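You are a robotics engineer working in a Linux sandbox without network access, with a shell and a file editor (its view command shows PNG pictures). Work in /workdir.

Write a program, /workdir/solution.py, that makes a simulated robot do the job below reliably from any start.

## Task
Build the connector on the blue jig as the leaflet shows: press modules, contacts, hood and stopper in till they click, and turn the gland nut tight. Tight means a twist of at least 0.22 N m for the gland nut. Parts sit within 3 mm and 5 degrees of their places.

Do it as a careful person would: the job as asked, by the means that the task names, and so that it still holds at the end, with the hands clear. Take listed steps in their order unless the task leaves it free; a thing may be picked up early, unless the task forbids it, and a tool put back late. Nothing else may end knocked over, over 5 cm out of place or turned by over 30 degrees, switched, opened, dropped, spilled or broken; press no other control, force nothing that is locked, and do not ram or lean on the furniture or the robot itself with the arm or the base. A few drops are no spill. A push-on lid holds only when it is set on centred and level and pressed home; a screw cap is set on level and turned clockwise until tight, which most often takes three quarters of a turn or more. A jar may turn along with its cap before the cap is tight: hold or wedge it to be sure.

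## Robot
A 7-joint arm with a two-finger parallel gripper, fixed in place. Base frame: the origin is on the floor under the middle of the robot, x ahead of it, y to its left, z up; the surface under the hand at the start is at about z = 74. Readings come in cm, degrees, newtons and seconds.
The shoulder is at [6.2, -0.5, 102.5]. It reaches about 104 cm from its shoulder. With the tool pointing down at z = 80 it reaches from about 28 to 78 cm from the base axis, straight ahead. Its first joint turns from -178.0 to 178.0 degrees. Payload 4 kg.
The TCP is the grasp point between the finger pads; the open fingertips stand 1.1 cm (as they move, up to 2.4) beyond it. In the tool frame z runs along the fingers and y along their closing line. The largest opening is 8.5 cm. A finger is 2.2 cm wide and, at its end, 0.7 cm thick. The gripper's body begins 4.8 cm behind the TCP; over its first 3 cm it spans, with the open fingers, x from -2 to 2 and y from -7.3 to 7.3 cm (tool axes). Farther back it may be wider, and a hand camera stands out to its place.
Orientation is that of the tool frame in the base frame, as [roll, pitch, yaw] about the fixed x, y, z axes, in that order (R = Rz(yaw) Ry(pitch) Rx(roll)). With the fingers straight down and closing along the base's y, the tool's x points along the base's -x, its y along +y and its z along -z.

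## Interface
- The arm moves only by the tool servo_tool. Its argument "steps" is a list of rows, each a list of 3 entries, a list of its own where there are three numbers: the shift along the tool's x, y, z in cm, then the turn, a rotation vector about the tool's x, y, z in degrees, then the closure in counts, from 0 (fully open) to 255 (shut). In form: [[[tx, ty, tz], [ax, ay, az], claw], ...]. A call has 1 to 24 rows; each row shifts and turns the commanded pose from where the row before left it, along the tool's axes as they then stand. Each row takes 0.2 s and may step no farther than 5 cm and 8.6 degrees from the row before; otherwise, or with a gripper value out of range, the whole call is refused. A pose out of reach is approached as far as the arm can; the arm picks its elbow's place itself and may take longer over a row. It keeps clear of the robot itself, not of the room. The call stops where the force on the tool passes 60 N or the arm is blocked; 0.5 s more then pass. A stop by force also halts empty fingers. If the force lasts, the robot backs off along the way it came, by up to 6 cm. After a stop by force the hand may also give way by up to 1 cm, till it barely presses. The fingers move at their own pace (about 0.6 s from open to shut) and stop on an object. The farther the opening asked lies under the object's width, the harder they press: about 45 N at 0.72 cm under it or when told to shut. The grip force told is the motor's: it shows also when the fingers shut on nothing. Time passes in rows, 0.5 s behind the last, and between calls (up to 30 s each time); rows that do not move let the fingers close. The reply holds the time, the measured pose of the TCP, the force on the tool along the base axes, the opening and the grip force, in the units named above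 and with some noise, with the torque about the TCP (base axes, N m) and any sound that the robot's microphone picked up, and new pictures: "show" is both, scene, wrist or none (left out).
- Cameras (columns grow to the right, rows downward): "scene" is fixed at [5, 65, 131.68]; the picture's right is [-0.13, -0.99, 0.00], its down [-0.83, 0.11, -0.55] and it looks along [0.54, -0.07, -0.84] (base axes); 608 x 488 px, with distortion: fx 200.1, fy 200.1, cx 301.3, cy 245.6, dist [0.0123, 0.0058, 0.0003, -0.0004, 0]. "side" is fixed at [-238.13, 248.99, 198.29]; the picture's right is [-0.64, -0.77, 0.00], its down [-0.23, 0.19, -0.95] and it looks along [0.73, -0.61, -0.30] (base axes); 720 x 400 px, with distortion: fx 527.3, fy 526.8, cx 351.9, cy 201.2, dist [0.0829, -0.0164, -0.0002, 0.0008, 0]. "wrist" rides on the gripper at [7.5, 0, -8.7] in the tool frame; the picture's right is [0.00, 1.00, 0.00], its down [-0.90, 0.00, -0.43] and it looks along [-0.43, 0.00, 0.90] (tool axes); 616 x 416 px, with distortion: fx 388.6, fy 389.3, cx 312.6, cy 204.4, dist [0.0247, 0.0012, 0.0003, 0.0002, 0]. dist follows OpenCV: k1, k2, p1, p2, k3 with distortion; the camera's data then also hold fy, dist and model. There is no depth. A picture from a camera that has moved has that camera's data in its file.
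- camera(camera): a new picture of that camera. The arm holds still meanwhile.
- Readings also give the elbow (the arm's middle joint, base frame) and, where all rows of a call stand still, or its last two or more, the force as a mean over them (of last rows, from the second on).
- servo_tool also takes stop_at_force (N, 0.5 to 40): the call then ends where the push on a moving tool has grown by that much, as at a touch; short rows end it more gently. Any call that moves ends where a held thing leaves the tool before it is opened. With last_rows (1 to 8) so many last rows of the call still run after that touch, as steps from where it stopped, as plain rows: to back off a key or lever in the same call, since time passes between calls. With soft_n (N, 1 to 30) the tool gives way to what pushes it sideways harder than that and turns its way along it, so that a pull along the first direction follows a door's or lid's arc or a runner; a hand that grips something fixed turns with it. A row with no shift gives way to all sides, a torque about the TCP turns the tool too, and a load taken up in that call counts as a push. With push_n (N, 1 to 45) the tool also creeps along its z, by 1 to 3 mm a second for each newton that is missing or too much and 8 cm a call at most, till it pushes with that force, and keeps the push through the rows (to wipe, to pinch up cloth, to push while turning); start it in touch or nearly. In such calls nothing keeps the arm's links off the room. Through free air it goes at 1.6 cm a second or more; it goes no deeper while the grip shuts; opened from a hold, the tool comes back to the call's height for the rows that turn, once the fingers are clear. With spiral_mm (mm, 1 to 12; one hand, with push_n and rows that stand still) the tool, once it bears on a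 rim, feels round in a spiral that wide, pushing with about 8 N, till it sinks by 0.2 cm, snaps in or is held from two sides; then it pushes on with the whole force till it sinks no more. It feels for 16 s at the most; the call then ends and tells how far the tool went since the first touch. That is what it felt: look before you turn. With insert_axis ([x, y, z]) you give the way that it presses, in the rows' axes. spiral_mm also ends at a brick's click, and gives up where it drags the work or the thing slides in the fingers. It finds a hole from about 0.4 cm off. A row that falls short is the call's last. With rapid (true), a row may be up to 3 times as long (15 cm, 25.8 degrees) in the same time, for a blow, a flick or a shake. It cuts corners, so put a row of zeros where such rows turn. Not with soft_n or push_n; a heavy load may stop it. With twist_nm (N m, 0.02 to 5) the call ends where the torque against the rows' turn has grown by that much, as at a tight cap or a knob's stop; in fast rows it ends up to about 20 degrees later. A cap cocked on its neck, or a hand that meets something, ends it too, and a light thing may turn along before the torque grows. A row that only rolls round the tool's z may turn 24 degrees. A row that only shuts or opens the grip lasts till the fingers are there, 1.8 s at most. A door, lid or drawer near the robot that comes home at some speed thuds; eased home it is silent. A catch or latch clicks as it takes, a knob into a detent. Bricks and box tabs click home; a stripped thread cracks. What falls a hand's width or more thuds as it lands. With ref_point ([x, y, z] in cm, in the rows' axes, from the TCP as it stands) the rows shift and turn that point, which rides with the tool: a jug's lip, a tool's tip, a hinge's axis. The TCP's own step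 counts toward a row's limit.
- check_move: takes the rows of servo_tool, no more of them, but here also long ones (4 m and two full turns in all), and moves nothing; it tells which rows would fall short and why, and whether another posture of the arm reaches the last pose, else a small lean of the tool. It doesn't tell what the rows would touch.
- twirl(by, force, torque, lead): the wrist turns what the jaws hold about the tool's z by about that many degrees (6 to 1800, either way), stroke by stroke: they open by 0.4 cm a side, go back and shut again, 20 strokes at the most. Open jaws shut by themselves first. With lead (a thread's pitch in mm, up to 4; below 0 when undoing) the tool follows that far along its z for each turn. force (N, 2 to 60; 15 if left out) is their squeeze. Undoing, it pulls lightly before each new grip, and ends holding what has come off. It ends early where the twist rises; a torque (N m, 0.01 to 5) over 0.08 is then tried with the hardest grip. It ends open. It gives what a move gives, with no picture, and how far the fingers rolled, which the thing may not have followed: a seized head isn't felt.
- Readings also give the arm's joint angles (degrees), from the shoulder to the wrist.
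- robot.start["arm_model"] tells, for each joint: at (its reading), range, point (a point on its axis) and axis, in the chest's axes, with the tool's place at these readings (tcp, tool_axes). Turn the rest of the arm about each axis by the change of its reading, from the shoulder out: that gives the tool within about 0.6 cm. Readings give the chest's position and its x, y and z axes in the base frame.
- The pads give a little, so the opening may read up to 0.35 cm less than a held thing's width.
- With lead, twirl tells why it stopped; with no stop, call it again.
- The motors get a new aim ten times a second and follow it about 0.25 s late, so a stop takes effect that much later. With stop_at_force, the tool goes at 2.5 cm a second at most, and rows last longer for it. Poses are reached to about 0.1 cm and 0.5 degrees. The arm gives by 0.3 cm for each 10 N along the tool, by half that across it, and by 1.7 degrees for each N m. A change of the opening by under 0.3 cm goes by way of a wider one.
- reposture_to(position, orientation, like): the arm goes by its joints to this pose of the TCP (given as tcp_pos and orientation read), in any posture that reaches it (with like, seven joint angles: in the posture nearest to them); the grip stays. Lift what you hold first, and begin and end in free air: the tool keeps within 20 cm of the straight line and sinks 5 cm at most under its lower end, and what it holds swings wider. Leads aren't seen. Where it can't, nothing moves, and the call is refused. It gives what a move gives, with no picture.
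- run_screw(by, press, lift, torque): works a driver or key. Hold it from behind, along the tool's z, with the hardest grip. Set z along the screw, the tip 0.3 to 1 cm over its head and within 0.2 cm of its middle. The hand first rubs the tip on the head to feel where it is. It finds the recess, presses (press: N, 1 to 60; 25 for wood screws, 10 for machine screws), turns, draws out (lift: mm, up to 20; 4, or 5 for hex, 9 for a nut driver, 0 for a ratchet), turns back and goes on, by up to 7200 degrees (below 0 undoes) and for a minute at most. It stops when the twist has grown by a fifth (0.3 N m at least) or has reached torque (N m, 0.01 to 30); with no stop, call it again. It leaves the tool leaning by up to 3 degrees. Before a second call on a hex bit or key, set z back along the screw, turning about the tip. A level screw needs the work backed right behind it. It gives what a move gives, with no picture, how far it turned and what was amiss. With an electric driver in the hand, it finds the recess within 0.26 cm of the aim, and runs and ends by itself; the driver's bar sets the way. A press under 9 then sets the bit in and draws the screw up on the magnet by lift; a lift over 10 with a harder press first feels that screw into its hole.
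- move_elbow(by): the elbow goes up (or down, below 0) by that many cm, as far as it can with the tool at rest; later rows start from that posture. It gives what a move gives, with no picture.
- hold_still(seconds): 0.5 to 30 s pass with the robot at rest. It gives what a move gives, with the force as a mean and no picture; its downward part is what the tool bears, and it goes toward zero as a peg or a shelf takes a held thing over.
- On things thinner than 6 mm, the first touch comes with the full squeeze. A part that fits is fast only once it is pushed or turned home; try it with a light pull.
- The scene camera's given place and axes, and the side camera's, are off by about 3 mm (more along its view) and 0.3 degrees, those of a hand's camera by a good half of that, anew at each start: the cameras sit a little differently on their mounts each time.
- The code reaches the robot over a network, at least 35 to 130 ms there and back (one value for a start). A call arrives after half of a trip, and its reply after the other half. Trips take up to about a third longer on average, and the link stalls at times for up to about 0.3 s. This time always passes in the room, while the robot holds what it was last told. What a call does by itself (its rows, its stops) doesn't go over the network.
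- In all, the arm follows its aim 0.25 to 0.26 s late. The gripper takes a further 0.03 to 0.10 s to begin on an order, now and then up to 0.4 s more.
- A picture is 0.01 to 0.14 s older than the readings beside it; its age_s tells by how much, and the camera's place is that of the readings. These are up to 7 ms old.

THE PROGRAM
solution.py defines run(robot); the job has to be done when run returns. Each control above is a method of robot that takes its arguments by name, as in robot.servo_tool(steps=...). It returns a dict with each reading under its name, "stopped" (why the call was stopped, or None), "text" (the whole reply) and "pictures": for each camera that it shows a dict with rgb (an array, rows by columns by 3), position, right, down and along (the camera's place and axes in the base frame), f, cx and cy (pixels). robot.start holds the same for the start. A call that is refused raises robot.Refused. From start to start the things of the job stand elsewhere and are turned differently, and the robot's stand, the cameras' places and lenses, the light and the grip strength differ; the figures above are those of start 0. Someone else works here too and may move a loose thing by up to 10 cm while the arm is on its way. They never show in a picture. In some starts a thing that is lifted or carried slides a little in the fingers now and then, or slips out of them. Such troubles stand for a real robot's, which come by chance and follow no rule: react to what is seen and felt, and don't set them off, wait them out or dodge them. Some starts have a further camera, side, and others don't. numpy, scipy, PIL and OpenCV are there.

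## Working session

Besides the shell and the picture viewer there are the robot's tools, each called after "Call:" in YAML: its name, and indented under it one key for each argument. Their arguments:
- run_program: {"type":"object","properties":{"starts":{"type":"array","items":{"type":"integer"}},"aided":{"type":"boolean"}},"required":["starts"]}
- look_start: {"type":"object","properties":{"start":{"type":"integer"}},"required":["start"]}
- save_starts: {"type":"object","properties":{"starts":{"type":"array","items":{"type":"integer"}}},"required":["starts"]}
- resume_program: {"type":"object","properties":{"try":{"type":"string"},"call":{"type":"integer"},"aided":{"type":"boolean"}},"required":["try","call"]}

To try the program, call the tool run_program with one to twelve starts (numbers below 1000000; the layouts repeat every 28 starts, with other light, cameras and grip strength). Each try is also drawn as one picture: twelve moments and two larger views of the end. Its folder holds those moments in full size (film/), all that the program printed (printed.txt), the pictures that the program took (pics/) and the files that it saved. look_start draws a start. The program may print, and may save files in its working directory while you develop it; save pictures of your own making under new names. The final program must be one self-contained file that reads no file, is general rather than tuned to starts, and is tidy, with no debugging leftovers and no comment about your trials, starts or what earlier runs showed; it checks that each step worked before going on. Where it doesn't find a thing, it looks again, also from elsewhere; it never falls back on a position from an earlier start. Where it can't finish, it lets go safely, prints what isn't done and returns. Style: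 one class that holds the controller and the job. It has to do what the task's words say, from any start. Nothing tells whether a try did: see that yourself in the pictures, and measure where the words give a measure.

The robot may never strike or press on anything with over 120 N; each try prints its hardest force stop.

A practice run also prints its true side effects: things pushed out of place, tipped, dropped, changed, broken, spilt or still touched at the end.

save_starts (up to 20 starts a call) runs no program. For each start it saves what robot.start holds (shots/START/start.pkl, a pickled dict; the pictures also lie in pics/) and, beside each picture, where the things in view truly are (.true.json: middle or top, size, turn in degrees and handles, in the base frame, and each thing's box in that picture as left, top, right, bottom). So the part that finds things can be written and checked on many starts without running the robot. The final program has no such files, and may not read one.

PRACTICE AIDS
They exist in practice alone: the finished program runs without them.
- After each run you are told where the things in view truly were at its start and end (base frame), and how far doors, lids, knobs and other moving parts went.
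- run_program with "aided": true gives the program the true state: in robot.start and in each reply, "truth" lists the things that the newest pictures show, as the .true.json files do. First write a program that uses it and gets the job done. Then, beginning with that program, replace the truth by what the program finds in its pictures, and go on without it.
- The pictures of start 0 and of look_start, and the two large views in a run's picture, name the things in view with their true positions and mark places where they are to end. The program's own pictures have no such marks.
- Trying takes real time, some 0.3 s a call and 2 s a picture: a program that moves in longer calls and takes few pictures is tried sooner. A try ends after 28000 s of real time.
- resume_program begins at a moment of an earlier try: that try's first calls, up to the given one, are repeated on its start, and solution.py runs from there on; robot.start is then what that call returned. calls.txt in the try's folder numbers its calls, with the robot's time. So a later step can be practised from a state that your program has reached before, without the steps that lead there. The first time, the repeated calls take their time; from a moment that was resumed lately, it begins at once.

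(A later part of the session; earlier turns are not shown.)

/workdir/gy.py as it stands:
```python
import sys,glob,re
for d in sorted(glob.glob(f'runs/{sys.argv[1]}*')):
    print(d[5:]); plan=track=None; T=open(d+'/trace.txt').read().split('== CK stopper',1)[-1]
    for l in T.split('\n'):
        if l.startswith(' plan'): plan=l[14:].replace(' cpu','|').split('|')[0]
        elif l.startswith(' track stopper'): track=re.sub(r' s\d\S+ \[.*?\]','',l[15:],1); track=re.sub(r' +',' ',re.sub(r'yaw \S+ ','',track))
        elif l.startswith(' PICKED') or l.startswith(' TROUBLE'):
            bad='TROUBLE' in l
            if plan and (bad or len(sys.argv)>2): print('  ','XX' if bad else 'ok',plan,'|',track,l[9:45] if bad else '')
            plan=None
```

```bash
cd /workdir && cp final_v2.py solution.py && python gy.py 042 2>&1 | tail -80; wc -l src/*.py
```

```text
/workdir/gy.py:6: DeprecationWarning: 'count' is passed as positional argument
  elif l.startswith(' track stopper'): track=re.sub(r' s\d\S+ \[.*?\]','',l[15:],1); track=re.sub(r' +',' ',re.sub(r'yaw \S+ ','',track))
042_start0
   XX (1.8, 1.1) yaw 105 lean 0 roll 0 tight 0 slant 0 cost 0.07 | True m0.60 [ 3.1 70.33 75.3 ] the fingers did not shut on the stop
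   XX (1.8, 1.1) yaw 105 lean 0 roll 0 tight 0 slant 0 cost 0.07 | False m0.22 [ 3.92 70.83 75.3 ] the stopper is not to be found
042_start13
   XX (1.8, 1.1) yaw 75 lean 16 roll 0 tight 0 slant 16 cost 2.03 | True m0.50 [29.75 74.2 75.3 ] err [-0.75 0.5 0. ] tilt 0.0/180 the fingers did not shut on the stop
042_start15
   XX (0.9, 0.75) yaw 165 lean -144 roll 0 tight 0 slant 36 cost 31.81 | True m0.92 [ 0.85 71.43 75.34] err [ 0.05 -0.07 0.04] tilt 180.0/180 the fingers did not shut on the stop
   XX (0.9, 0.75) yaw 15 lean -126 roll 0 tight 0 slant 54 cost 31.36 | True m0.96 [-0.06 71.59 75.36] err [-0.06 -0.01 0.06] tilt 180.0/180 the fingers did not shut on the stop
042_start17
   XX (1.8, 1.1) yaw 120 lean 0 roll 0 tight 0 slant 0 cost 0.15 | False m0.19 [ 5.02 64.54 75.3 ] the stopper is not to be found
042_start18
042_start5
042_start6
042_start7
   XX (1.8, 1.1) yaw 150 lean -8 roll 10 tight 0 slant 13 cost 7.69 | True m0.57 [62.39 37.64 75.3 ] the fingers touched something beside
   XX (1.8, 1.1) yaw 330 lean 45 roll 0 tight 0 slant 18 cost 6.21 | True m0.63 [67.26 40.68 75.44] the fingers did not shut on the stop
  351 src/p0_head.py
  451 src/p1_see.py
  263 src/p2_move.py
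  743 src/p3_job.py
 1808 total
```

```bash
cd /workdir && cat src/p0_head.py src/p2_move.py
```

```text
"""Builds the modular connector on its jig, as the leaflet shows.

All seeing is done with the wrist camera: parts are found by colour and outline and then fitted to the
edges in the pictures. Lengths are in cm, angles in degrees, poses are 4 x 4 matrices in the base frame.
"""
from collections import namedtuple
from itertools import permutations, product
from types import SimpleNamespace

import cv2
import numpy as np
from scipy.spatial.transform import Rotation

# A prism is an upright rounded rectangle: middle x, y, half sizes a, b, corner radius, foot and top.
Prism = namedtuple("Prism", "x y a b r z0 z1")
# An outline is what a prism draws in a picture. side: 1 for a body, -1 for an opening in one.
# dark: 1 where the prism is darker than what is round it, -1 where lighter. bevel: radius of its edges.
Outline = namedtuple("Outline", "prism side dark bevel", defaults=(1, 0, 0.0))
# A kind of thing: colour, solids, outlines, spots that show the colour, heights over the table at which
# it may stand, the turn after which it looks the same (0: round), and the grid on which it is sought.
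Kind = namedtuple("Kind", "colour solids outlines spots levels period step")
# A way to hold a part: its width there, the lowest the fingertips may be on it, the tool's turns about it,
# the most that the tool may lean, the place on the part, how far the pads may be rolled off its faces,
# whether the pads are on the two ends of a part that lies on its side, and how far they are set off sideways.
Hold = namedtuple("Hold", "width low yaws lean at rolls by_ends aside",
                  defaults=(180, (0, 0), (0, 10, -10, 18, -18), False, 0))
# How a part goes in: its holds (the best first) when it stands, when it lies askew, and to move it out of a
# tight spot; how far over its seat it may first touch, and from how far over it it stands by itself; whether
# it clicks; its turns on the seat.
Fitting = namedtuple("Fitting", "holds side_holds spare_holds mouth stands clicks yaws")


def box(a, b, z0, z1, x=0.0, y=0.0, r=0.0):
    return Prism(x, y, a, b, r, z0, z1)


def disc(r, z0, z1, x=0.0, y=0.0):
    return Prism(x, y, r, r, r, z0, z1)


def grid(xs, ys, z):
    return np.array([(x, y, z) for x in xs for y in ys], float)


def ring(r, z):
    turns = np.arange(8) * np.pi / 4
    return np.c_[r * np.cos(turns), r * np.sin(turns), np.full(8, z)]


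def spare_holds(length, widths, depth, yaws, lean=0):
    """Holds on a part that lies on its side: near its foot, near its top, and with the pads on its two ends.
    One that stands against something is held with the pads' edges."""
    return [Hold(widths[0], -1.2, yaws), Hold(widths[1], length - 1, yaws),
            *(Hold(length, -depth, yaws, lean, rolls=(0,), by_ends=True, aside=aside) for aside in (0, 0.8, -0.8)),
            *(Hold(widths[1], length - 1, yaws, 18, aside=aside) for aside in (0.55, -0.55))]


def module(colour):
    holes = [Outline(disc(0.32, 4.55, 4.55, y=y), dark=1) for y in (-HOLE_Y, HOLE_Y)]
    return Kind(colour, [box(1.42, 1.82, 0, 4.6)], [Outline(box(1.42, 1.82, 0, 4.6), bevel=0.04)] + holes,
                grid((-1, 1), (-1.4, -0.5, 0.5, 1.4), 4.6), (BLOCK_TOP, 0), 180, 0.2)


BLOCK_TOP, RAIL_TOP, JIG_TOP = 2.7, 2.2, 1.4
PIN_X, CELL_PITCH, HOLE_Y, CONTACT_PITCH = 8.1, 3.09, 0.9, 5.2
COLOURS = ("orange", "white", "blue", "green")
KINDS = {
    "jig": Kind("blue",
                [box(10, 4.5, 0, 1.4), box(6, 0.47, 1.4, 1.7, y=-3.87),
                 disc(0.4, 1.4, 2.8, -PIN_X), disc(0.4, 1.4, 2.8, PIN_X)],
                [Outline(box(10, 4.5, 0, 1.4), bevel=0.1), Outline(box(6, 0.47, 1.7, 1.7, y=-3.87))],
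                np.r_[grid((-9, -5, -2, 2, 5, 9), (3.7,), 1.4), grid((-9, -7.5, 7.5, 9), (-3.7, -2.2, 2.2), 1.4)],
                (0,), 360, 0.4),
    "housing": Kind("grey",
                    [box(6.9, 2.7, 0, 2.4, r=0.6), box(6.48, 2.18, 2.4, 3.8), box(9.3, 1.3, 0, 0.5)],
                    [Outline(box(6.19, 1.86, 3.75, 3.75), dark=1),
                     Outline(box(6.9, 2.7, 0, 2.4, r=0.6), bevel=0.1), Outline(box(9.3, 1.3, 0, 0.5))]
                    + [Outline(disc(0.44, 0.5, 0.5, x)) for x in (-PIN_X, PIN_X)],
                    grid((-6, -3, 0, 3, 6), (-2, 2), 3.8), (RAIL_TOP, 0, 0.7, JIG_TOP), 180, 0.3),
    "gasket": Kind("black",
                   [box(7, 0.28, 0, 0.7, y=y) for y in (-2.52, 2.52)]
                   + [box(0.25, 2.8, 0, 0.7, x) for x in (-6.77, 6.77)],
                   [Outline(box(7.03, 2.81, 0, 0.7, r=0.7), dark=1, bevel=0.15),
                    Outline(box(6.53, 2.25, 0, 0.7, r=0.2), side=-1, dark=-1, bevel=0.15)],
                   np.r_[grid((-6, -3, 0, 3, 6), (-2.53, 2.53), 0.6), grid((-6.78, 6.78), (-1, 1), 0.6)],
                   (RAIL_TOP, 0), 180, 0.25),
    "hood": Kind("grey", [box(6.9, 2.65, 0, 6.3, r=0.6), disc(1.25, 6.3, 8.05)],
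                 [Outline(box(6.9, 2.65, 0, 6.3, r=0.6), bevel=0.3), Outline(disc(0.89, 8.0, 8.0), dark=1),
                  Outline(disc(1.25, 6.3, 8.05))],
                 grid((-6, -4.5, -3, 3, 4.5, 6), (-2, 0, 2), 6.3), (RAIL_TOP, 0, 0.7), 180, 0.35),
    "contact": Kind("gold", [disc(0.5, 2.2, 4.4), disc(0.27, 0, 2.2)],
                    [Outline(disc(0.5, 2.2, 4.4), bevel=0.08), Outline(disc(0.335, 4.4, 4.4), dark=1),
                     Outline(disc(0.27, 0, 2.2))],
                    np.r_[ring(0.43, 4.38), ring(0.5, 3.8), ring(0.5, 3.0)], (BLOCK_TOP - 2.2,), 0, 0.12),
    "grommet": Kind("black", [disc(0.85, 0, 2.7)], [Outline(disc(0.85, 0, 2.7), dark=1, bevel=0.08)],
                    ring(0.6, 2.7), (BLOCK_TOP, 0), 0, 0.15),
    "nut": Kind("grey", [disc(1.65, 0, 2.6)],
                [Outline(disc(1.62, 0, 2.6), bevel=0.1), Outline(disc(0.5, 2.52, 2.52), dark=1)],
                ring(1.1, 2.6), (BLOCK_TOP, 0), 0, 0.15),
    "stopper": Kind("red", [disc(0.88, 1.55, 2.6), disc(0.39, 0, 1.55)],
                    [Outline(disc(0.87, 1.5, 2.6), bevel=0.1), Outline(disc(0.42, 0.04, 1.5))],
                    ring(0.3, 2.6), (0, BLOCK_TOP - 1.55, BLOCK_TOP), 0, 0.15),
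    "block": Kind("wood", [box(10.5, 10.5, 0, BLOCK_TOP)], [Outline(box(10.5, 10.5, 0, BLOCK_TOP), bevel=0.1)],
                  grid((-9.5, -5, 0, 5, 9.5), (-9.5, -5, 0, 5, 9.5), BLOCK_TOP), (0,), 90, 0.5),
    "rest": Kind("wood", [box(10.5, 11.8, 0, 1)] + [box(0.6, 11.8, 1, RAIL_TOP, x) for x in (-4, 4)],
                 [Outline(box(10.5, 11.8, 0, 1), bevel=0.05)],
                 grid((-9.8, -5, 0, 5, 9.8), (-11, -4.3, 4.3, 11), 1), (0,), 180, 0.5),
    **{colour: module(colour) for colour in COLOURS},
}
# The leaflet's own frame lies in its sheet, with the origin in the middle of the bottom edge.
SHEET_WIDTH, SHEET_HEIGHT, SHEET_SLOPE = 42.0, 29.7, 59.4
KINDS["leaflet"] = Kind("paper", [box(SHEET_WIDTH / 2, 1.9, -min(1.73 * y + 1.5, 23 - 0.58 * y), 0, y=y)
                                  for y in np.linspace(1.9, SHEET_HEIGHT - 1.9, 8)],
                        [Outline(box(SHEET_WIDTH / 2, SHEET_HEIGHT / 2, 0, 0, y=SHEET_HEIGHT / 2), dark=-1)],
                        grid(np.linspace(-19.5, 19.5, 8), (0.4, 5, 11, 17, 23, 28.5), 0), (1.0,), 360, 0.8)

MODULE_SPOTS = ((13.5, 23.7), (14.5, 23.3), (15.5, 22.9), (16.5, 22.5))  # in the leaflet's fourth picture

ENDS, SIDES, ROUND = (0, 180), (90, 270), range(0, 360, 15)
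LEANS, MOST_SLANT = (0, 8, -8, 16, -16, 24, -24, 31, -31, 38, -38, 45, -45), 56
GASKET_PINCHES = [Hold(0.65, 0.35, ENDS, 30, at, range(-70, 71, 10)) for at in product((0, -4, 4), (-2.52, 2.52))]
HOOD_NECK = Hold(2.5, 6.5, ROUND, rolls=(0,))
STEM_HOLDS = [Hold(0.9, 0.75, ROUND, aside=aside) for aside in (0, 0.55, -0.55)]  # on a stopper that stands on its head
FITTINGS = {
    "housing": Fitting([Hold(5.4, 0.6, ENDS), Hold(0.15, 1.1, SIDES, 8), Hold(4.36, 2.55, ENDS)],
                       [Hold(0.15, 2.45, SIDES, 50)], [], 1.4, 0.3, False, (0,)),
    "gasket": Fitting([Hold(5.62, -0.7, ENDS), Hold(5.62, 0.2, ENDS)], [Hold(5.62, 0.0, ENDS), *GASKET_PINCHES], [],
                      1.4, 0.8, False, ENDS),
    "contact": Fitting([Hold(1.0, 2.45, ROUND), Hold(1.0, 3.2, ROUND)], [Hold(1.0, 1.85, ROUND)],
                       spare_holds(4.4, (0.54, 1.0), -0.1, ROUND), 2.2, 1.0, True, ROUND),
    "hood": Fitting([Hold(5.3, 3.0, ENDS), Hold(5.3, 4.2, ENDS), HOOD_NECK], [HOOD_NECK, Hold(5.3, 3.0, ENDS, 54)], [],
                    2.1, 0.3, True, ENDS),
    "grommet": Fitting([Hold(1.7, 0.9, ROUND), Hold(1.7, 1.8, ROUND)], [Hold(1.7, 0.8, ROUND)],
                       spare_holds(2.7, (1.7, 1.7), 0, ROUND), 1.6, 0.95, False, ROUND),
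    "nut": Fitting([Hold(3.45, 0.4, ROUND)], [Hold(3.45, 0.3, ROUND)], spare_holds(2.6, (3.45, 3.45), 0.5, ROUND),
                   1.6, 0.25, False, ROUND),
    "stopper": Fitting([Hold(1.8, 1.1, ROUND), Hold(1.8, 1.7, ROUND)], [Hold(1.8, 0.85, ROUND)],
                       spare_holds(2.6, (0.9, 1.8), 0, ROUND), 1.55, 0.8, True, ROUND),
    **{colour: Fitting([Hold(3.64, 2.2, ENDS), Hold(2.84, 2.8, SIDES), Hold(3.64, 3.4, ENDS)],
                       [Hold(3.64, 2.4, ENDS), Hold(2.84, 2.6, SIDES)],
                       spare_holds(4.6, (3.64, 3.64), 0.5, ENDS, 27) + spare_holds(4.6, (2.84, 2.84), 0.5, SIDES, 27),
                       3.2, 2.1, True, ENDS) for colour in COLOURS},
}
LIFT = 3.5
# How a part may have slid down between the pads and swung, the least first.
SLIDES = sorted(product(np.arange(0, 2.5, 0.4), range(-42, 43, 7)), key=lambda slide: slide[0] + abs(slide[1]) / 12)
NUT_TRAVEL, NUT_TWIST = 0.6, 0.3  # down its thread, and in N m

# Colours as ranges of hue, saturation, and brightness next to the table's.
SHADES = {
    "yellow": ((40, 75), (0.22, 0.6), (0, 9)), "table": ((41, 60), (0.28, 0.55), (0, 9)),
    "wood": ((18, 40), (0.28, 0.6), (0.25, 9)), "orange": ((10, 32), (0.58, 1), (0.4, 9)),
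    "gold": ((24, 45), (0.54, 1), (0.2, 9)),
    "red": ((-20, 12), (0.5, 1), (0.3, 9)), "green": ((105, 170), (0.3, 1), (0.2, 9)),
    "blue": ((205, 250), (0.33, 1), (0.2, 9)), "grey": ((-999, 999), (0, 0.3), (0.38, 9)),
    "white": ((-999, 999), (0, 0.2), (0.7, 9)), "paper": ((-999, 999), (0, 0.2), (0.6, 9)),
    "black": ((-999, 999), (0, 0.45), (0, 0.45)),
}
GOLD_SHARE = 0.7  # the rest of a contact glints
TABLE_TINT = np.array([1.0, 0.926, 0.61])


def shift(x=0.0, y=0.0, z=0.0):
    pose = np.eye(4)
    pose[:3, 3] = x, y, z
    return pose


def turn(x=0.0, y=0.0, z=0.0):
    """The pose that turns by a rotation vector."""
    pose = np.eye(4)
    pose[:3, :3] = cv2.Rodrigues(np.radians([x, y, z]))[0]
    return pose


def turn_of(pose):
    return Rotation.from_matrix(pose[:3, :3]).as_rotvec(degrees=True)


def nudge(six):
    return shift(*six[:3]) @ turn(*six[3:])


def carry(pose, points):
    return points @ pose[:3, :3].T + pose[:3, 3]


def heading(vector):
    return np.degrees(np.arctan2(vector[1], vector[0]))


def wrap(angle, period=360):
    return (angle + period / 2) % period - period / 2


def unit(vectors):
    return vectors / np.maximum(np.linalg.norm(vectors, axis=-1, keepdims=True), 1e-9)


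def apart(a, b):
    return np.linalg.norm(a[:3, 3] - b[:3, 3])


def distance(prism, points):
    """Signed distance of points, given in the prism's frame, from its surface."""
    u = np.abs(points[..., 0] - prism.x) - prism.a + prism.r
    v = np.abs(points[..., 1] - prism.y) - prism.b + prism.r
    flat = np.hypot(np.maximum(u, 0), np.maximum(v, 0)) + np.minimum(np.maximum(u, v), 0) - prism.r
    high = np.maximum(prism.z0 - points[..., 2], points[..., 2] - prism.z1)
    return np.hypot(np.maximum(flat, 0), np.maximum(high, 0)) + np.minimum(np.maximum(flat, high), 0)


def corners(prism):
    return np.array(list(product((prism.x - prism.a, prism.x + prism.a), (prism.y - prism.b, prism.y + prism.b),
                                 (prism.z0, prism.z1))))


def hull(prism):
    """Points that span a prism."""
    if prism.a != prism.r:
        return corners(prism)
    rim = border(prism, 0.3)[0]
    return np.r_[rim + (0, 0, prism.z0), rim + (0, 0, prism.z1)]


def border(prism, gap):
    """Points round a prism, about gap apart and at height 0, with their outward normals."""
    a, b, r = prism.a - prism.r, prism.b - prism.r, prism.r
    if a + b < 1e-6:
        turns = np.linspace(0, 2 * np.pi, int(np.clip(9 * r / gap, 12, 28)), endpoint=False)
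        normals = np.c_[np.cos(turns), np.sin(turns), 0 * turns]
        return r * normals + (prism.x, prism.y, 0), normals
    points, normals = [], []
    for sign in (-1, 1):
        for half, across, (i, j) in ((a, prism.b, (0, 1)), (b, prism.a, (1, 0))):
            count = int(np.clip(2 * half / gap, 3, 22))
            side, normal = np.zeros((2, count, 3))
            side[:, i] = ((np.arange(count) + 0.5) * 2 / count - 1) * half
            side[:, j], normal[:, j] = sign * across, sign
            points.append(side)
            normals.append(normal)
    return np.concatenate(points) + (prism.x, prism.y, 0), np.concatenate(normals)


def top(kind):
    return max(prism.z1 for prism in kind.solids)


def is_big(kind):
    return kind.spots.max() > 5


def is_upright(pose):
    return pose[2, 2] > 0.87


def flanks(kind):
    """Points on the sides of a kind."""
    return np.concatenate([border(prism, 1.5)[0] + (0, 0, prism.z0 + part * (prism.z1 - prism.z0))
                           for prism in kind.solids for part in (0.2, 0.8)])


def skin(kind):
    """Points along the upper and lower edges of a kind."""
    return np.concatenate([border(prism, 1.0)[0] + (0, 0, z) for prism in kind.solids for z in (prism.z0, prism.z1)])


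def toppled(kind):
    """The pose in which a kind lies on its long side, and the kind of boxes that it then looks like from above."""
    pose = turn(x=90) @ shift(z=-top(kind) / 2)
    pose[2, 3] = -carry(pose, skin(kind))[:, 2].min()
    boxes = []
    for prism in kind.solids:
        points = carry(pose, corners(prism))
        middle, half = points.mean(0), np.ptp(points, axis=0) / 2
        boxes.append(box(*half[:2], 0, middle[2] + half[2] - 0.7 * prism.r, *middle[:2]))
    spots = [grid(np.linspace(-0.5, 0.5, 3) * p.a + p.x, np.linspace(-0.6, 0.6, 3) * p.b + p.y, p.z1) for p in boxes]
    return pose, kind._replace(outlines=[Outline(p) for p in boxes], spots=np.concatenate(spots), period=360)


def attitudes(kind):
    """Poses of a kind, turned every way about its middle."""
    return [turn(z=bearing) @ turn(y=tilt) @ turn(z=spin) @ shift(z=-top(kind) / 2)
            for tilt in range(0, 181, 18)
            for bearing in np.linspace(0, 360, 1 + int(19.9 * np.sin(np.radians(tilt))), endpoint=False)
            for spin in np.arange(0, kind.period or 1, 22.5)]


def joined(kind, part, seat):
    """A kind with a part added at a seat."""
    def moved(prism):
        return prism._replace(x=prism.x + seat[0], y=prism.y + seat[1], z0=prism.z0 + seat[2], z1=prism.z1 + seat[2])
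    return kind._replace(solids=kind.solids + [moved(prism) for prism in part.solids],
                         outlines=kind.outlines + [o._replace(prism=moved(o.prism)) for o in part.outlines])
< truncated lines 295-342 >
...home, with their seats
        self.astray = set()  # parts that may have fallen
        self.misses = []  # grasps that did not work
        self.second_look = False  # whether the part last taken up may yet be taken to stand in its place
        self.turns = 0  # how often the housing was turned round
        self.held = None
        self.claw = 0
        self.clicked = False
        self.take(robot.start)

    # ---------------------------------------------------------------- the arm

    def take(self, reply):
        """Notes down a reply's readings."""
        self.reading = reply
        self.tool = shift(*reply["tcp_pos"])
        self.tool[:3, :3] = Rotation.from_euler("xyz", reply["orientation"], degrees=True).as_matrix()
        self.clicked |= any(word in str(reply.get("heard")) for word in ("snap", "click"))
        return reply

    def forward(self, joints):
        """The tool's pose at these joint angles, with a point on each joint's axis and the axes."""
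        pose, points, axes = self.chest, [], []
        for angle, at, point, axis in zip(joints, self.arm["at"], self.arm["point"], self.arm["axis"]):
            point, axis = np.array(point), np.array(axis)
            points.append(carry(pose, point))
            axes.append(pose[:3, :3] @ axis)
            link = turn(*axis * (angle - at))
            link[:3, 3] = point - link[:3, :3] @ point
            pose = pose @ link
        tool = shift(*self.arm["tcp"])
        tool[:3, :3] = np.array(self.arm["tool_axes"]).T
        return pose @ tool, np.array(points), np.array(axes)

    def azimuth(self, point):
        return heading(point - self.shoulder)

    def solve(self, pose, strict=True):
        """Joint angles with the elbow up for a pose; None where it is too near the arm's limits."""
        _, points, _ = self.forward(self.arm["at"])
        wrist = carry(pose, -UP * np.linalg.norm(points[5] - carry(self.chest, np.array(self.arm["tcp"]))))
        stretch = np.linalg.norm(points[3] - points[1]) + np.linalg.norm(points[5] - points[3])
        span = np.linalg.norm(wrist - points[1])
        if strict and (span > stretch - 1.0 or np.linalg.norm((wrist - self.shoulder)[:2]) < 17):
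            return None
        swing = self.azimuth(wrist)
        joints = np.array([swing, 25, 0, 85, 0, 60, wrap(heading(pose[:3, 1]) + 90 - swing)])
        moving = [0, 1, 3, 4, 5, 6]
        for _ in range(40):
            tool, points, axes = self.forward(joints)
            error = np.r_[pose[:3, 3] - tool[:3, 3], 30 * cv2.Rodrigues((pose @ inverse(tool))[:3, :3])[0].ravel()]
            if np.linalg.norm(error) < 0.05:
                break
            slopes = np.r_[np.cross(axes, tool[:3, 3] - points).T, 30 * axes.T][:, moving]
            step = np.degrees(np.linalg.solve(slopes.T @ slopes + np.eye(6), slopes.T @ error))
            joints[moving] += step * min(1, 25 / np.abs(step).max())
        joints[6] = wrap(joints[6])
        low, high = np.array(self.arm["range"]).T
        fits = np.all((joints > low + 6) & (joints < high - 6)) and abs(joints[6]) < 162 and joints[5] > 15
        return joints if not strict or (fits and np.linalg.norm(error) < 0.2) else None

    def send(self, poses, **options):
        """Runs the tool through poses, one row each. Returns why it stopped, if it did."""
        rows, last = [], self.tool
        for pose in poses:
            step = inverse(last) @ pose
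            rows.append([step[:3, 3].round(4).tolist(), turn_of(step).round(4).tolist(), self.claw])
            last = pose
        for first in range(0, len(rows), 24):
            if self.take(self.robot.servo_tool(steps=rows[first:first + 24], **options))["stopped"]:
                break
        return self.reading["stopped"]

    def line(self, goal, pace=2.0, **options):
        """A straight move of pace cm a row."""
        start = self.tool
        spin = turn_of(inverse(start) @ goal)
        count = int(max(apart(start, goal) / pace, np.linalg.norm(spin) / 7)) + 1
        way = goal[:3, 3] - start[:3, 3]
        poses = [shift(*way * t) @ start @ turn(*spin * t) for t in np.arange(1, count + 1) / count]
        return self.send(poses, **options)

    def sink(self, goal, heights, point=(0, 0, 2), slack=0.08, way=UP):
        """Comes in by way of these heights over a pose, and makes up for the sideways miss of a point on the tool."""
        for height in heights:
            if self.line(shift(*height * way) @ goal, 0.5, stop_at_force=8):
                return
        for _ in range(2):
            miss = carry(goal, np.array(point)) - carry(self.tool, np.array(point))
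            miss -= (miss @ way) * way
            if np.linalg.norm(miss) < slack:
                break
            self.line(shift(*0.6 * miss) @ self.tool)

    def over(self, goal, way=UP):
        return (self.tool - goal)[:3, 3] @ way

    def lower(self, goal, short, force, pace, way=UP):
        """Straight on till the tool is that short of a pose, or the push has grown to a force. Returns if it has."""
        return bool(self.line(shift(*(short - self.over(goal, way)) * way) @ self.tool, pace, stop_at_force=force))

    def lift(self, height):
        if self.line(shift(z=height) @ self.tool, 1.2):
            raise Trouble("stopped on the way up: " + self.reading["stopped"])

    def open_to(self, opening, move=True):
        self.claw = round(np.interp(opening, (0, 1.0, 1.8, 3.55, 5.21, 6.85, 8.5), (255, 225, 200, 150, 100, 50, 0)))
        if move:
            self.send([self.tool])

    # ---------------------------------------------------------------- keeping clear

    def hand_points(self, opening, load=None):
        """Balls (x, y, z, radius) in the tool frame that stand for the hand and the part it carries."""
        tip, half = fingertip(opening), opening / 2
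        balls = []
        for sign in (-1, 1):
            for back, across, out, radius in ((0.25, 0.85, 0.25, 0.25), (0.25, 0.85, 0.5, 0.25),
                                              *((h, 0.75, 0.35, 0.35) for h in (0.9, 1.6, 2.3, 3.0)),
                                              *((h, 0.5, 0.85, 0.45) for h in (1.1, 1.8, 2.5, 3.2)),
                                              (3.9, 0.8, 1.4, 0.6), (4.5, 1.35, 0.7, 0.6), (5.1, 0.8, 2.55, 0.65),
                                              (5.6, 1.35, 0.6, 0.6), (6.3, 0.8, 2.5, 0.65), (7.5, 0.8, 2.4, 0.8)):
                balls += [(x, sign * (half + out), tip - back, radius) for x in (-across, 0, across)]
        balls += [(x, y, -6.3, 1.3) for x in (-0.8, 0.8) for y in (-2.5, 0, 2.5)]
        balls += [(0, y, -8.5, 2.0) for y in (-4.6, 4.6)]
        balls += [(0, 0, z, 4.2) for z in (-10.5, -13, -15, -17, -20, -23, -27)] + [(0, 0, -31, 5.5)]
        balls += [(8.2, y, -9.7, 2.4) for y in (-0.6, 0.6)] + [(5, 0, -11.5, 1.8)]
        balls += [(5.6, y, -15.3, 2.4) for y in (-3, 0, 3)]
        balls += [(-4.5, y, z, 1.6) for y in (-1, 1) for z in (-9.1, -11.4)]
        if load:
            balls += [(*point, 0) for point in carry(load.grip, skin(load.kind))]
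        return np.array(balls)

    def clearance(self, poses, opening, without=(), load=None, margin=0.6):
        """The least gap between the hand at these poses and anything known; the leaflet is given a margin."""
        balls = self.hand_points(opening, load)
        points = np.array([carry(pose, balls[:, :3]) for pose in poses])
        gaps = np.minimum(self.gap(self.room + self.bodies([*without, "leaflet"]), points, 10.0),
                          self.gap(self.bodies(set(self.things) - {"leaflet"}), points, 10.0) - margin)
        return np.min(gaps - balls[:, 3])

    def joint_path(self, start, goal):
        """Poses along the joints' straight way between two poses, easing in and out."""
        first, last = self.solve(start, strict=False), self.solve(goal, strict=False)
        dense = [self.forward(first + (last - first) * t)[0] for t in np.linspace(0, 1, 13)]
        rows = max(max(apart(a, b) / 4.2, np.linalg.norm(turn_of(inverse(a) @ b)) / 7.5)
                   for a, b in zip(dense, dense[1:])) * 12
        pace = np.ones(int(rows) + 3)
        pace[[0, -1]] = 0.4
        return [self.forward(first + (last - first) * t)[0] for t in (np.cumsum(pace) / pace.sum())[:-1]] + [goal]

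    def height(self, pose):
        """How far the lowest point of the hand and its load is over the table."""
        balls = self.hand_points(self.reading["grip_width"], self.held)
        return np.min(carry(pose, balls[:, :3])[:, 2] - balls[:, 3]) - self.table_z

    def raised(self, pose, rise, pull=0.0, aside=0.0):
        """The pose lifted, set aside, and drawn in by pull or by what the arm's reach asks."""
        outward = unit((pose[:3, 3] - self.shoulder) * (1, 1, 0))
        lifted = shift(*max(rise, 0) * UP + aside * np.cross(UP, outward)) @ pose
        for way in sorted(range(-30, 16, 2), key=lambda way: abs(way + pull)):
            if self.solve(shift(*outward * way) @ lifted) is not None:
                return shift(*outward * way) @ lifted
        return pose

    def travel(self, goal):
        """Goes to a pose in free air by a way that keeps clear of everything known."""
        opening = self.reading["grip_width"] if self.held else max(self.reading["grip_width"], 8.5 - self.claw / 31)
        ends = [self.tool, goal]
        need = min(self.clearance(ends, opening, load=self.held) - 0.2, 1.5)
        ways = list(product(((0, 0), (10, 0), (-10, 0), (0, 10), (0, -10)),
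                            ((12, 0), (18, 0), (12, 10), (18, 10), (18, 20), (30, 6), (30, 20))))
        if np.linalg.norm((goal - self.tool)[:2, 3]) < 13:
            ways.insert(0, ((), (0, 0)))
        best = None
        for asides, (height, pull) in ways:
            stops = [self.raised(end, height - self.height(end), pull, aside) for end, aside in zip(ends, asides)]
            poses = [pose for a, b in zip([self.tool] + stops, stops + [goal]) if np.abs(a - b).max() > 1e-3
                     for pose in self.joint_path(a, b)]
            if not poses:
                return
            middle = [pose for pose in poses if min(apart(pose, end) for end in ends) > 7]
            spare = self.clearance(poses, opening, load=self.held) - need
            if middle:
                spare = min(spare, self.clearance(middle, opening, load=self.held) / 3 - 1)
            if best is None or spare > best[0]:
                best = spare, poses
            if spare >= 0:
                break
        if best[0] < -0.7:
            raise Trouble("no clear way")
        if self.send(best[1]) or apart(self.tool, goal) > 0.6 and self.line(goal, 0.5, stop_at_force=10):
            raise Trouble("stopped on the way: " + self.reading["stopped"])
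        self.mind_elbow()

    def mind_elbow(self):
        """Raises the elbow where it has strayed to the side."""
        ideal = self.forward(self.solve(self.tool, strict=False))[1][3]
        if np.linalg.norm(ideal - self.reading["elbow"]) > 12:
            self.take(self.robot.move_elbow(by=float(min(ideal[2] - self.reading["elbow"][2] + 0.5, 35))))

    # ---------------------------------------------------------------- taking stock

    def overlook(self, azimuth):
        """A picture from high up, to which the arm goes by its joints."""
        pose = shift(*self.shoulder[:2], self.table_z + 45) @ turn(z=azimuth) @ shift(x=47) @ turn(y=-38) @ DOWN
        angles = Rotation.from_matrix(pose[:3, :3]).as_euler("xyz", degrees=True)
        try:
            self.take(self.robot.reposture_to(position=pose[:3, 3].tolist(), orientation=angles.tolist(),
                                              like=self.solve(pose, strict=False).tolist()))
        except self.robot.Refused:
            self.travel(pose)
        return self.snap()

    def table_points(self, view):
        """Points at the table's height that show its colour."""
        line = np.arange(-100, 100, 0.5)
        points = np.stack(np.meshgrid(line, line, [self.table_z]), -1).reshape(-1, 3) + (*self.shoulder[:2], 0)
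        mask = cv2.morphologyEx(np.uint8(self.shade(view, "table")), cv2.MORPH_OPEN, np.ones((7, 7))) > 0
        return points[self.lookup(mask & view.free, self.project(view, points))]

    def sweep(self):
        """Sweeps the camera along the table from high up."""
        start = min(self.azimuth(self.tool[:3, 3]), MAST_AZIMUTH)
        level = self.table_z + (36 if start < MAST_AZIMUTH else 24)
        self.line(shift(z=max(0, level - self.tool[2, 3])) @ self.tool, 3)
        views = [self.overlook(start)]
        if self.table is None:
            self.set_balance(views, "yellow")
        points = self.table_points(views[0])
        if len(points) < 200:
            raise Trouble("no table under the hand")
        for way, limit in ((1, MAST_AZIMUTH), (-1, -120)):
            azimuth = start
            while way * (limit - azimuth) > 6:
                beyond = way * wrap(heading((points - self.shoulder).T) - azimuth)
                if np.sum(beyond > 19) < 20:
                    break
                azimuth += way * min(25, abs(limit - azimuth))
                views.append(self.overlook(azimuth))
                points = np.r_[points, self.table_points(views[-1])]
        if self.table is None:
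            self.set_balance(views, "table")
            self.note_table(points)
        return views

    def set_balance(self, views, colour):
        """Takes the colour cast out of the pictures, by the table's colour."""
        tint = np.median(np.concatenate([view.image[self.shade(view, colour)] for view in views]), axis=0)
        self.balance = TABLE_TINT * tint[0] / tint
        for view in views:
            view.shades = {}

    def note_table(self, points):
        middle, size, angle = cv2.minAreaRect(points[:, :2].astype(np.float32))
        angle += 90 * (size[0] > size[1])
        away = self.azimuth(np.r_[middle, 0])
        self.table = shift(*middle, self.table_z) @ turn(z=away + wrap(angle - away, 180))
        self.table_size = np.sort(size)
        self.note_room()

    def note_room(self):
        """Notes down the table and the walls behind and beside it. The back wall is taken to stand at the table's
        edge, but for a recess where a part overhangs that edge."""
        depth, half = self.table_size / 2
        points = np.concatenate([[(depth + 0.5, 0, 0)]] + [
            carry(inverse(self.table) @ thing.pose, skin(thing.kind))
            for name, thing in self.things.items() if sort_of(name) in FITTINGS])
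        back, _, sill = points[points[:, 0] >= depth + 0.5].max(0) + (0, 0, LIFT + 3)
        self.room = [(self.table, [box(depth, half, -5, 0), box(10, 150, -70, 31, min(back, depth + 2.5) + 10),
                                   box(10, 150, sill, 31, depth + 10.5), box(10, 150, -70, 200, depth + 21),
                                   box(150, 10, -70, 200, y=-half - 18.5)])]
```

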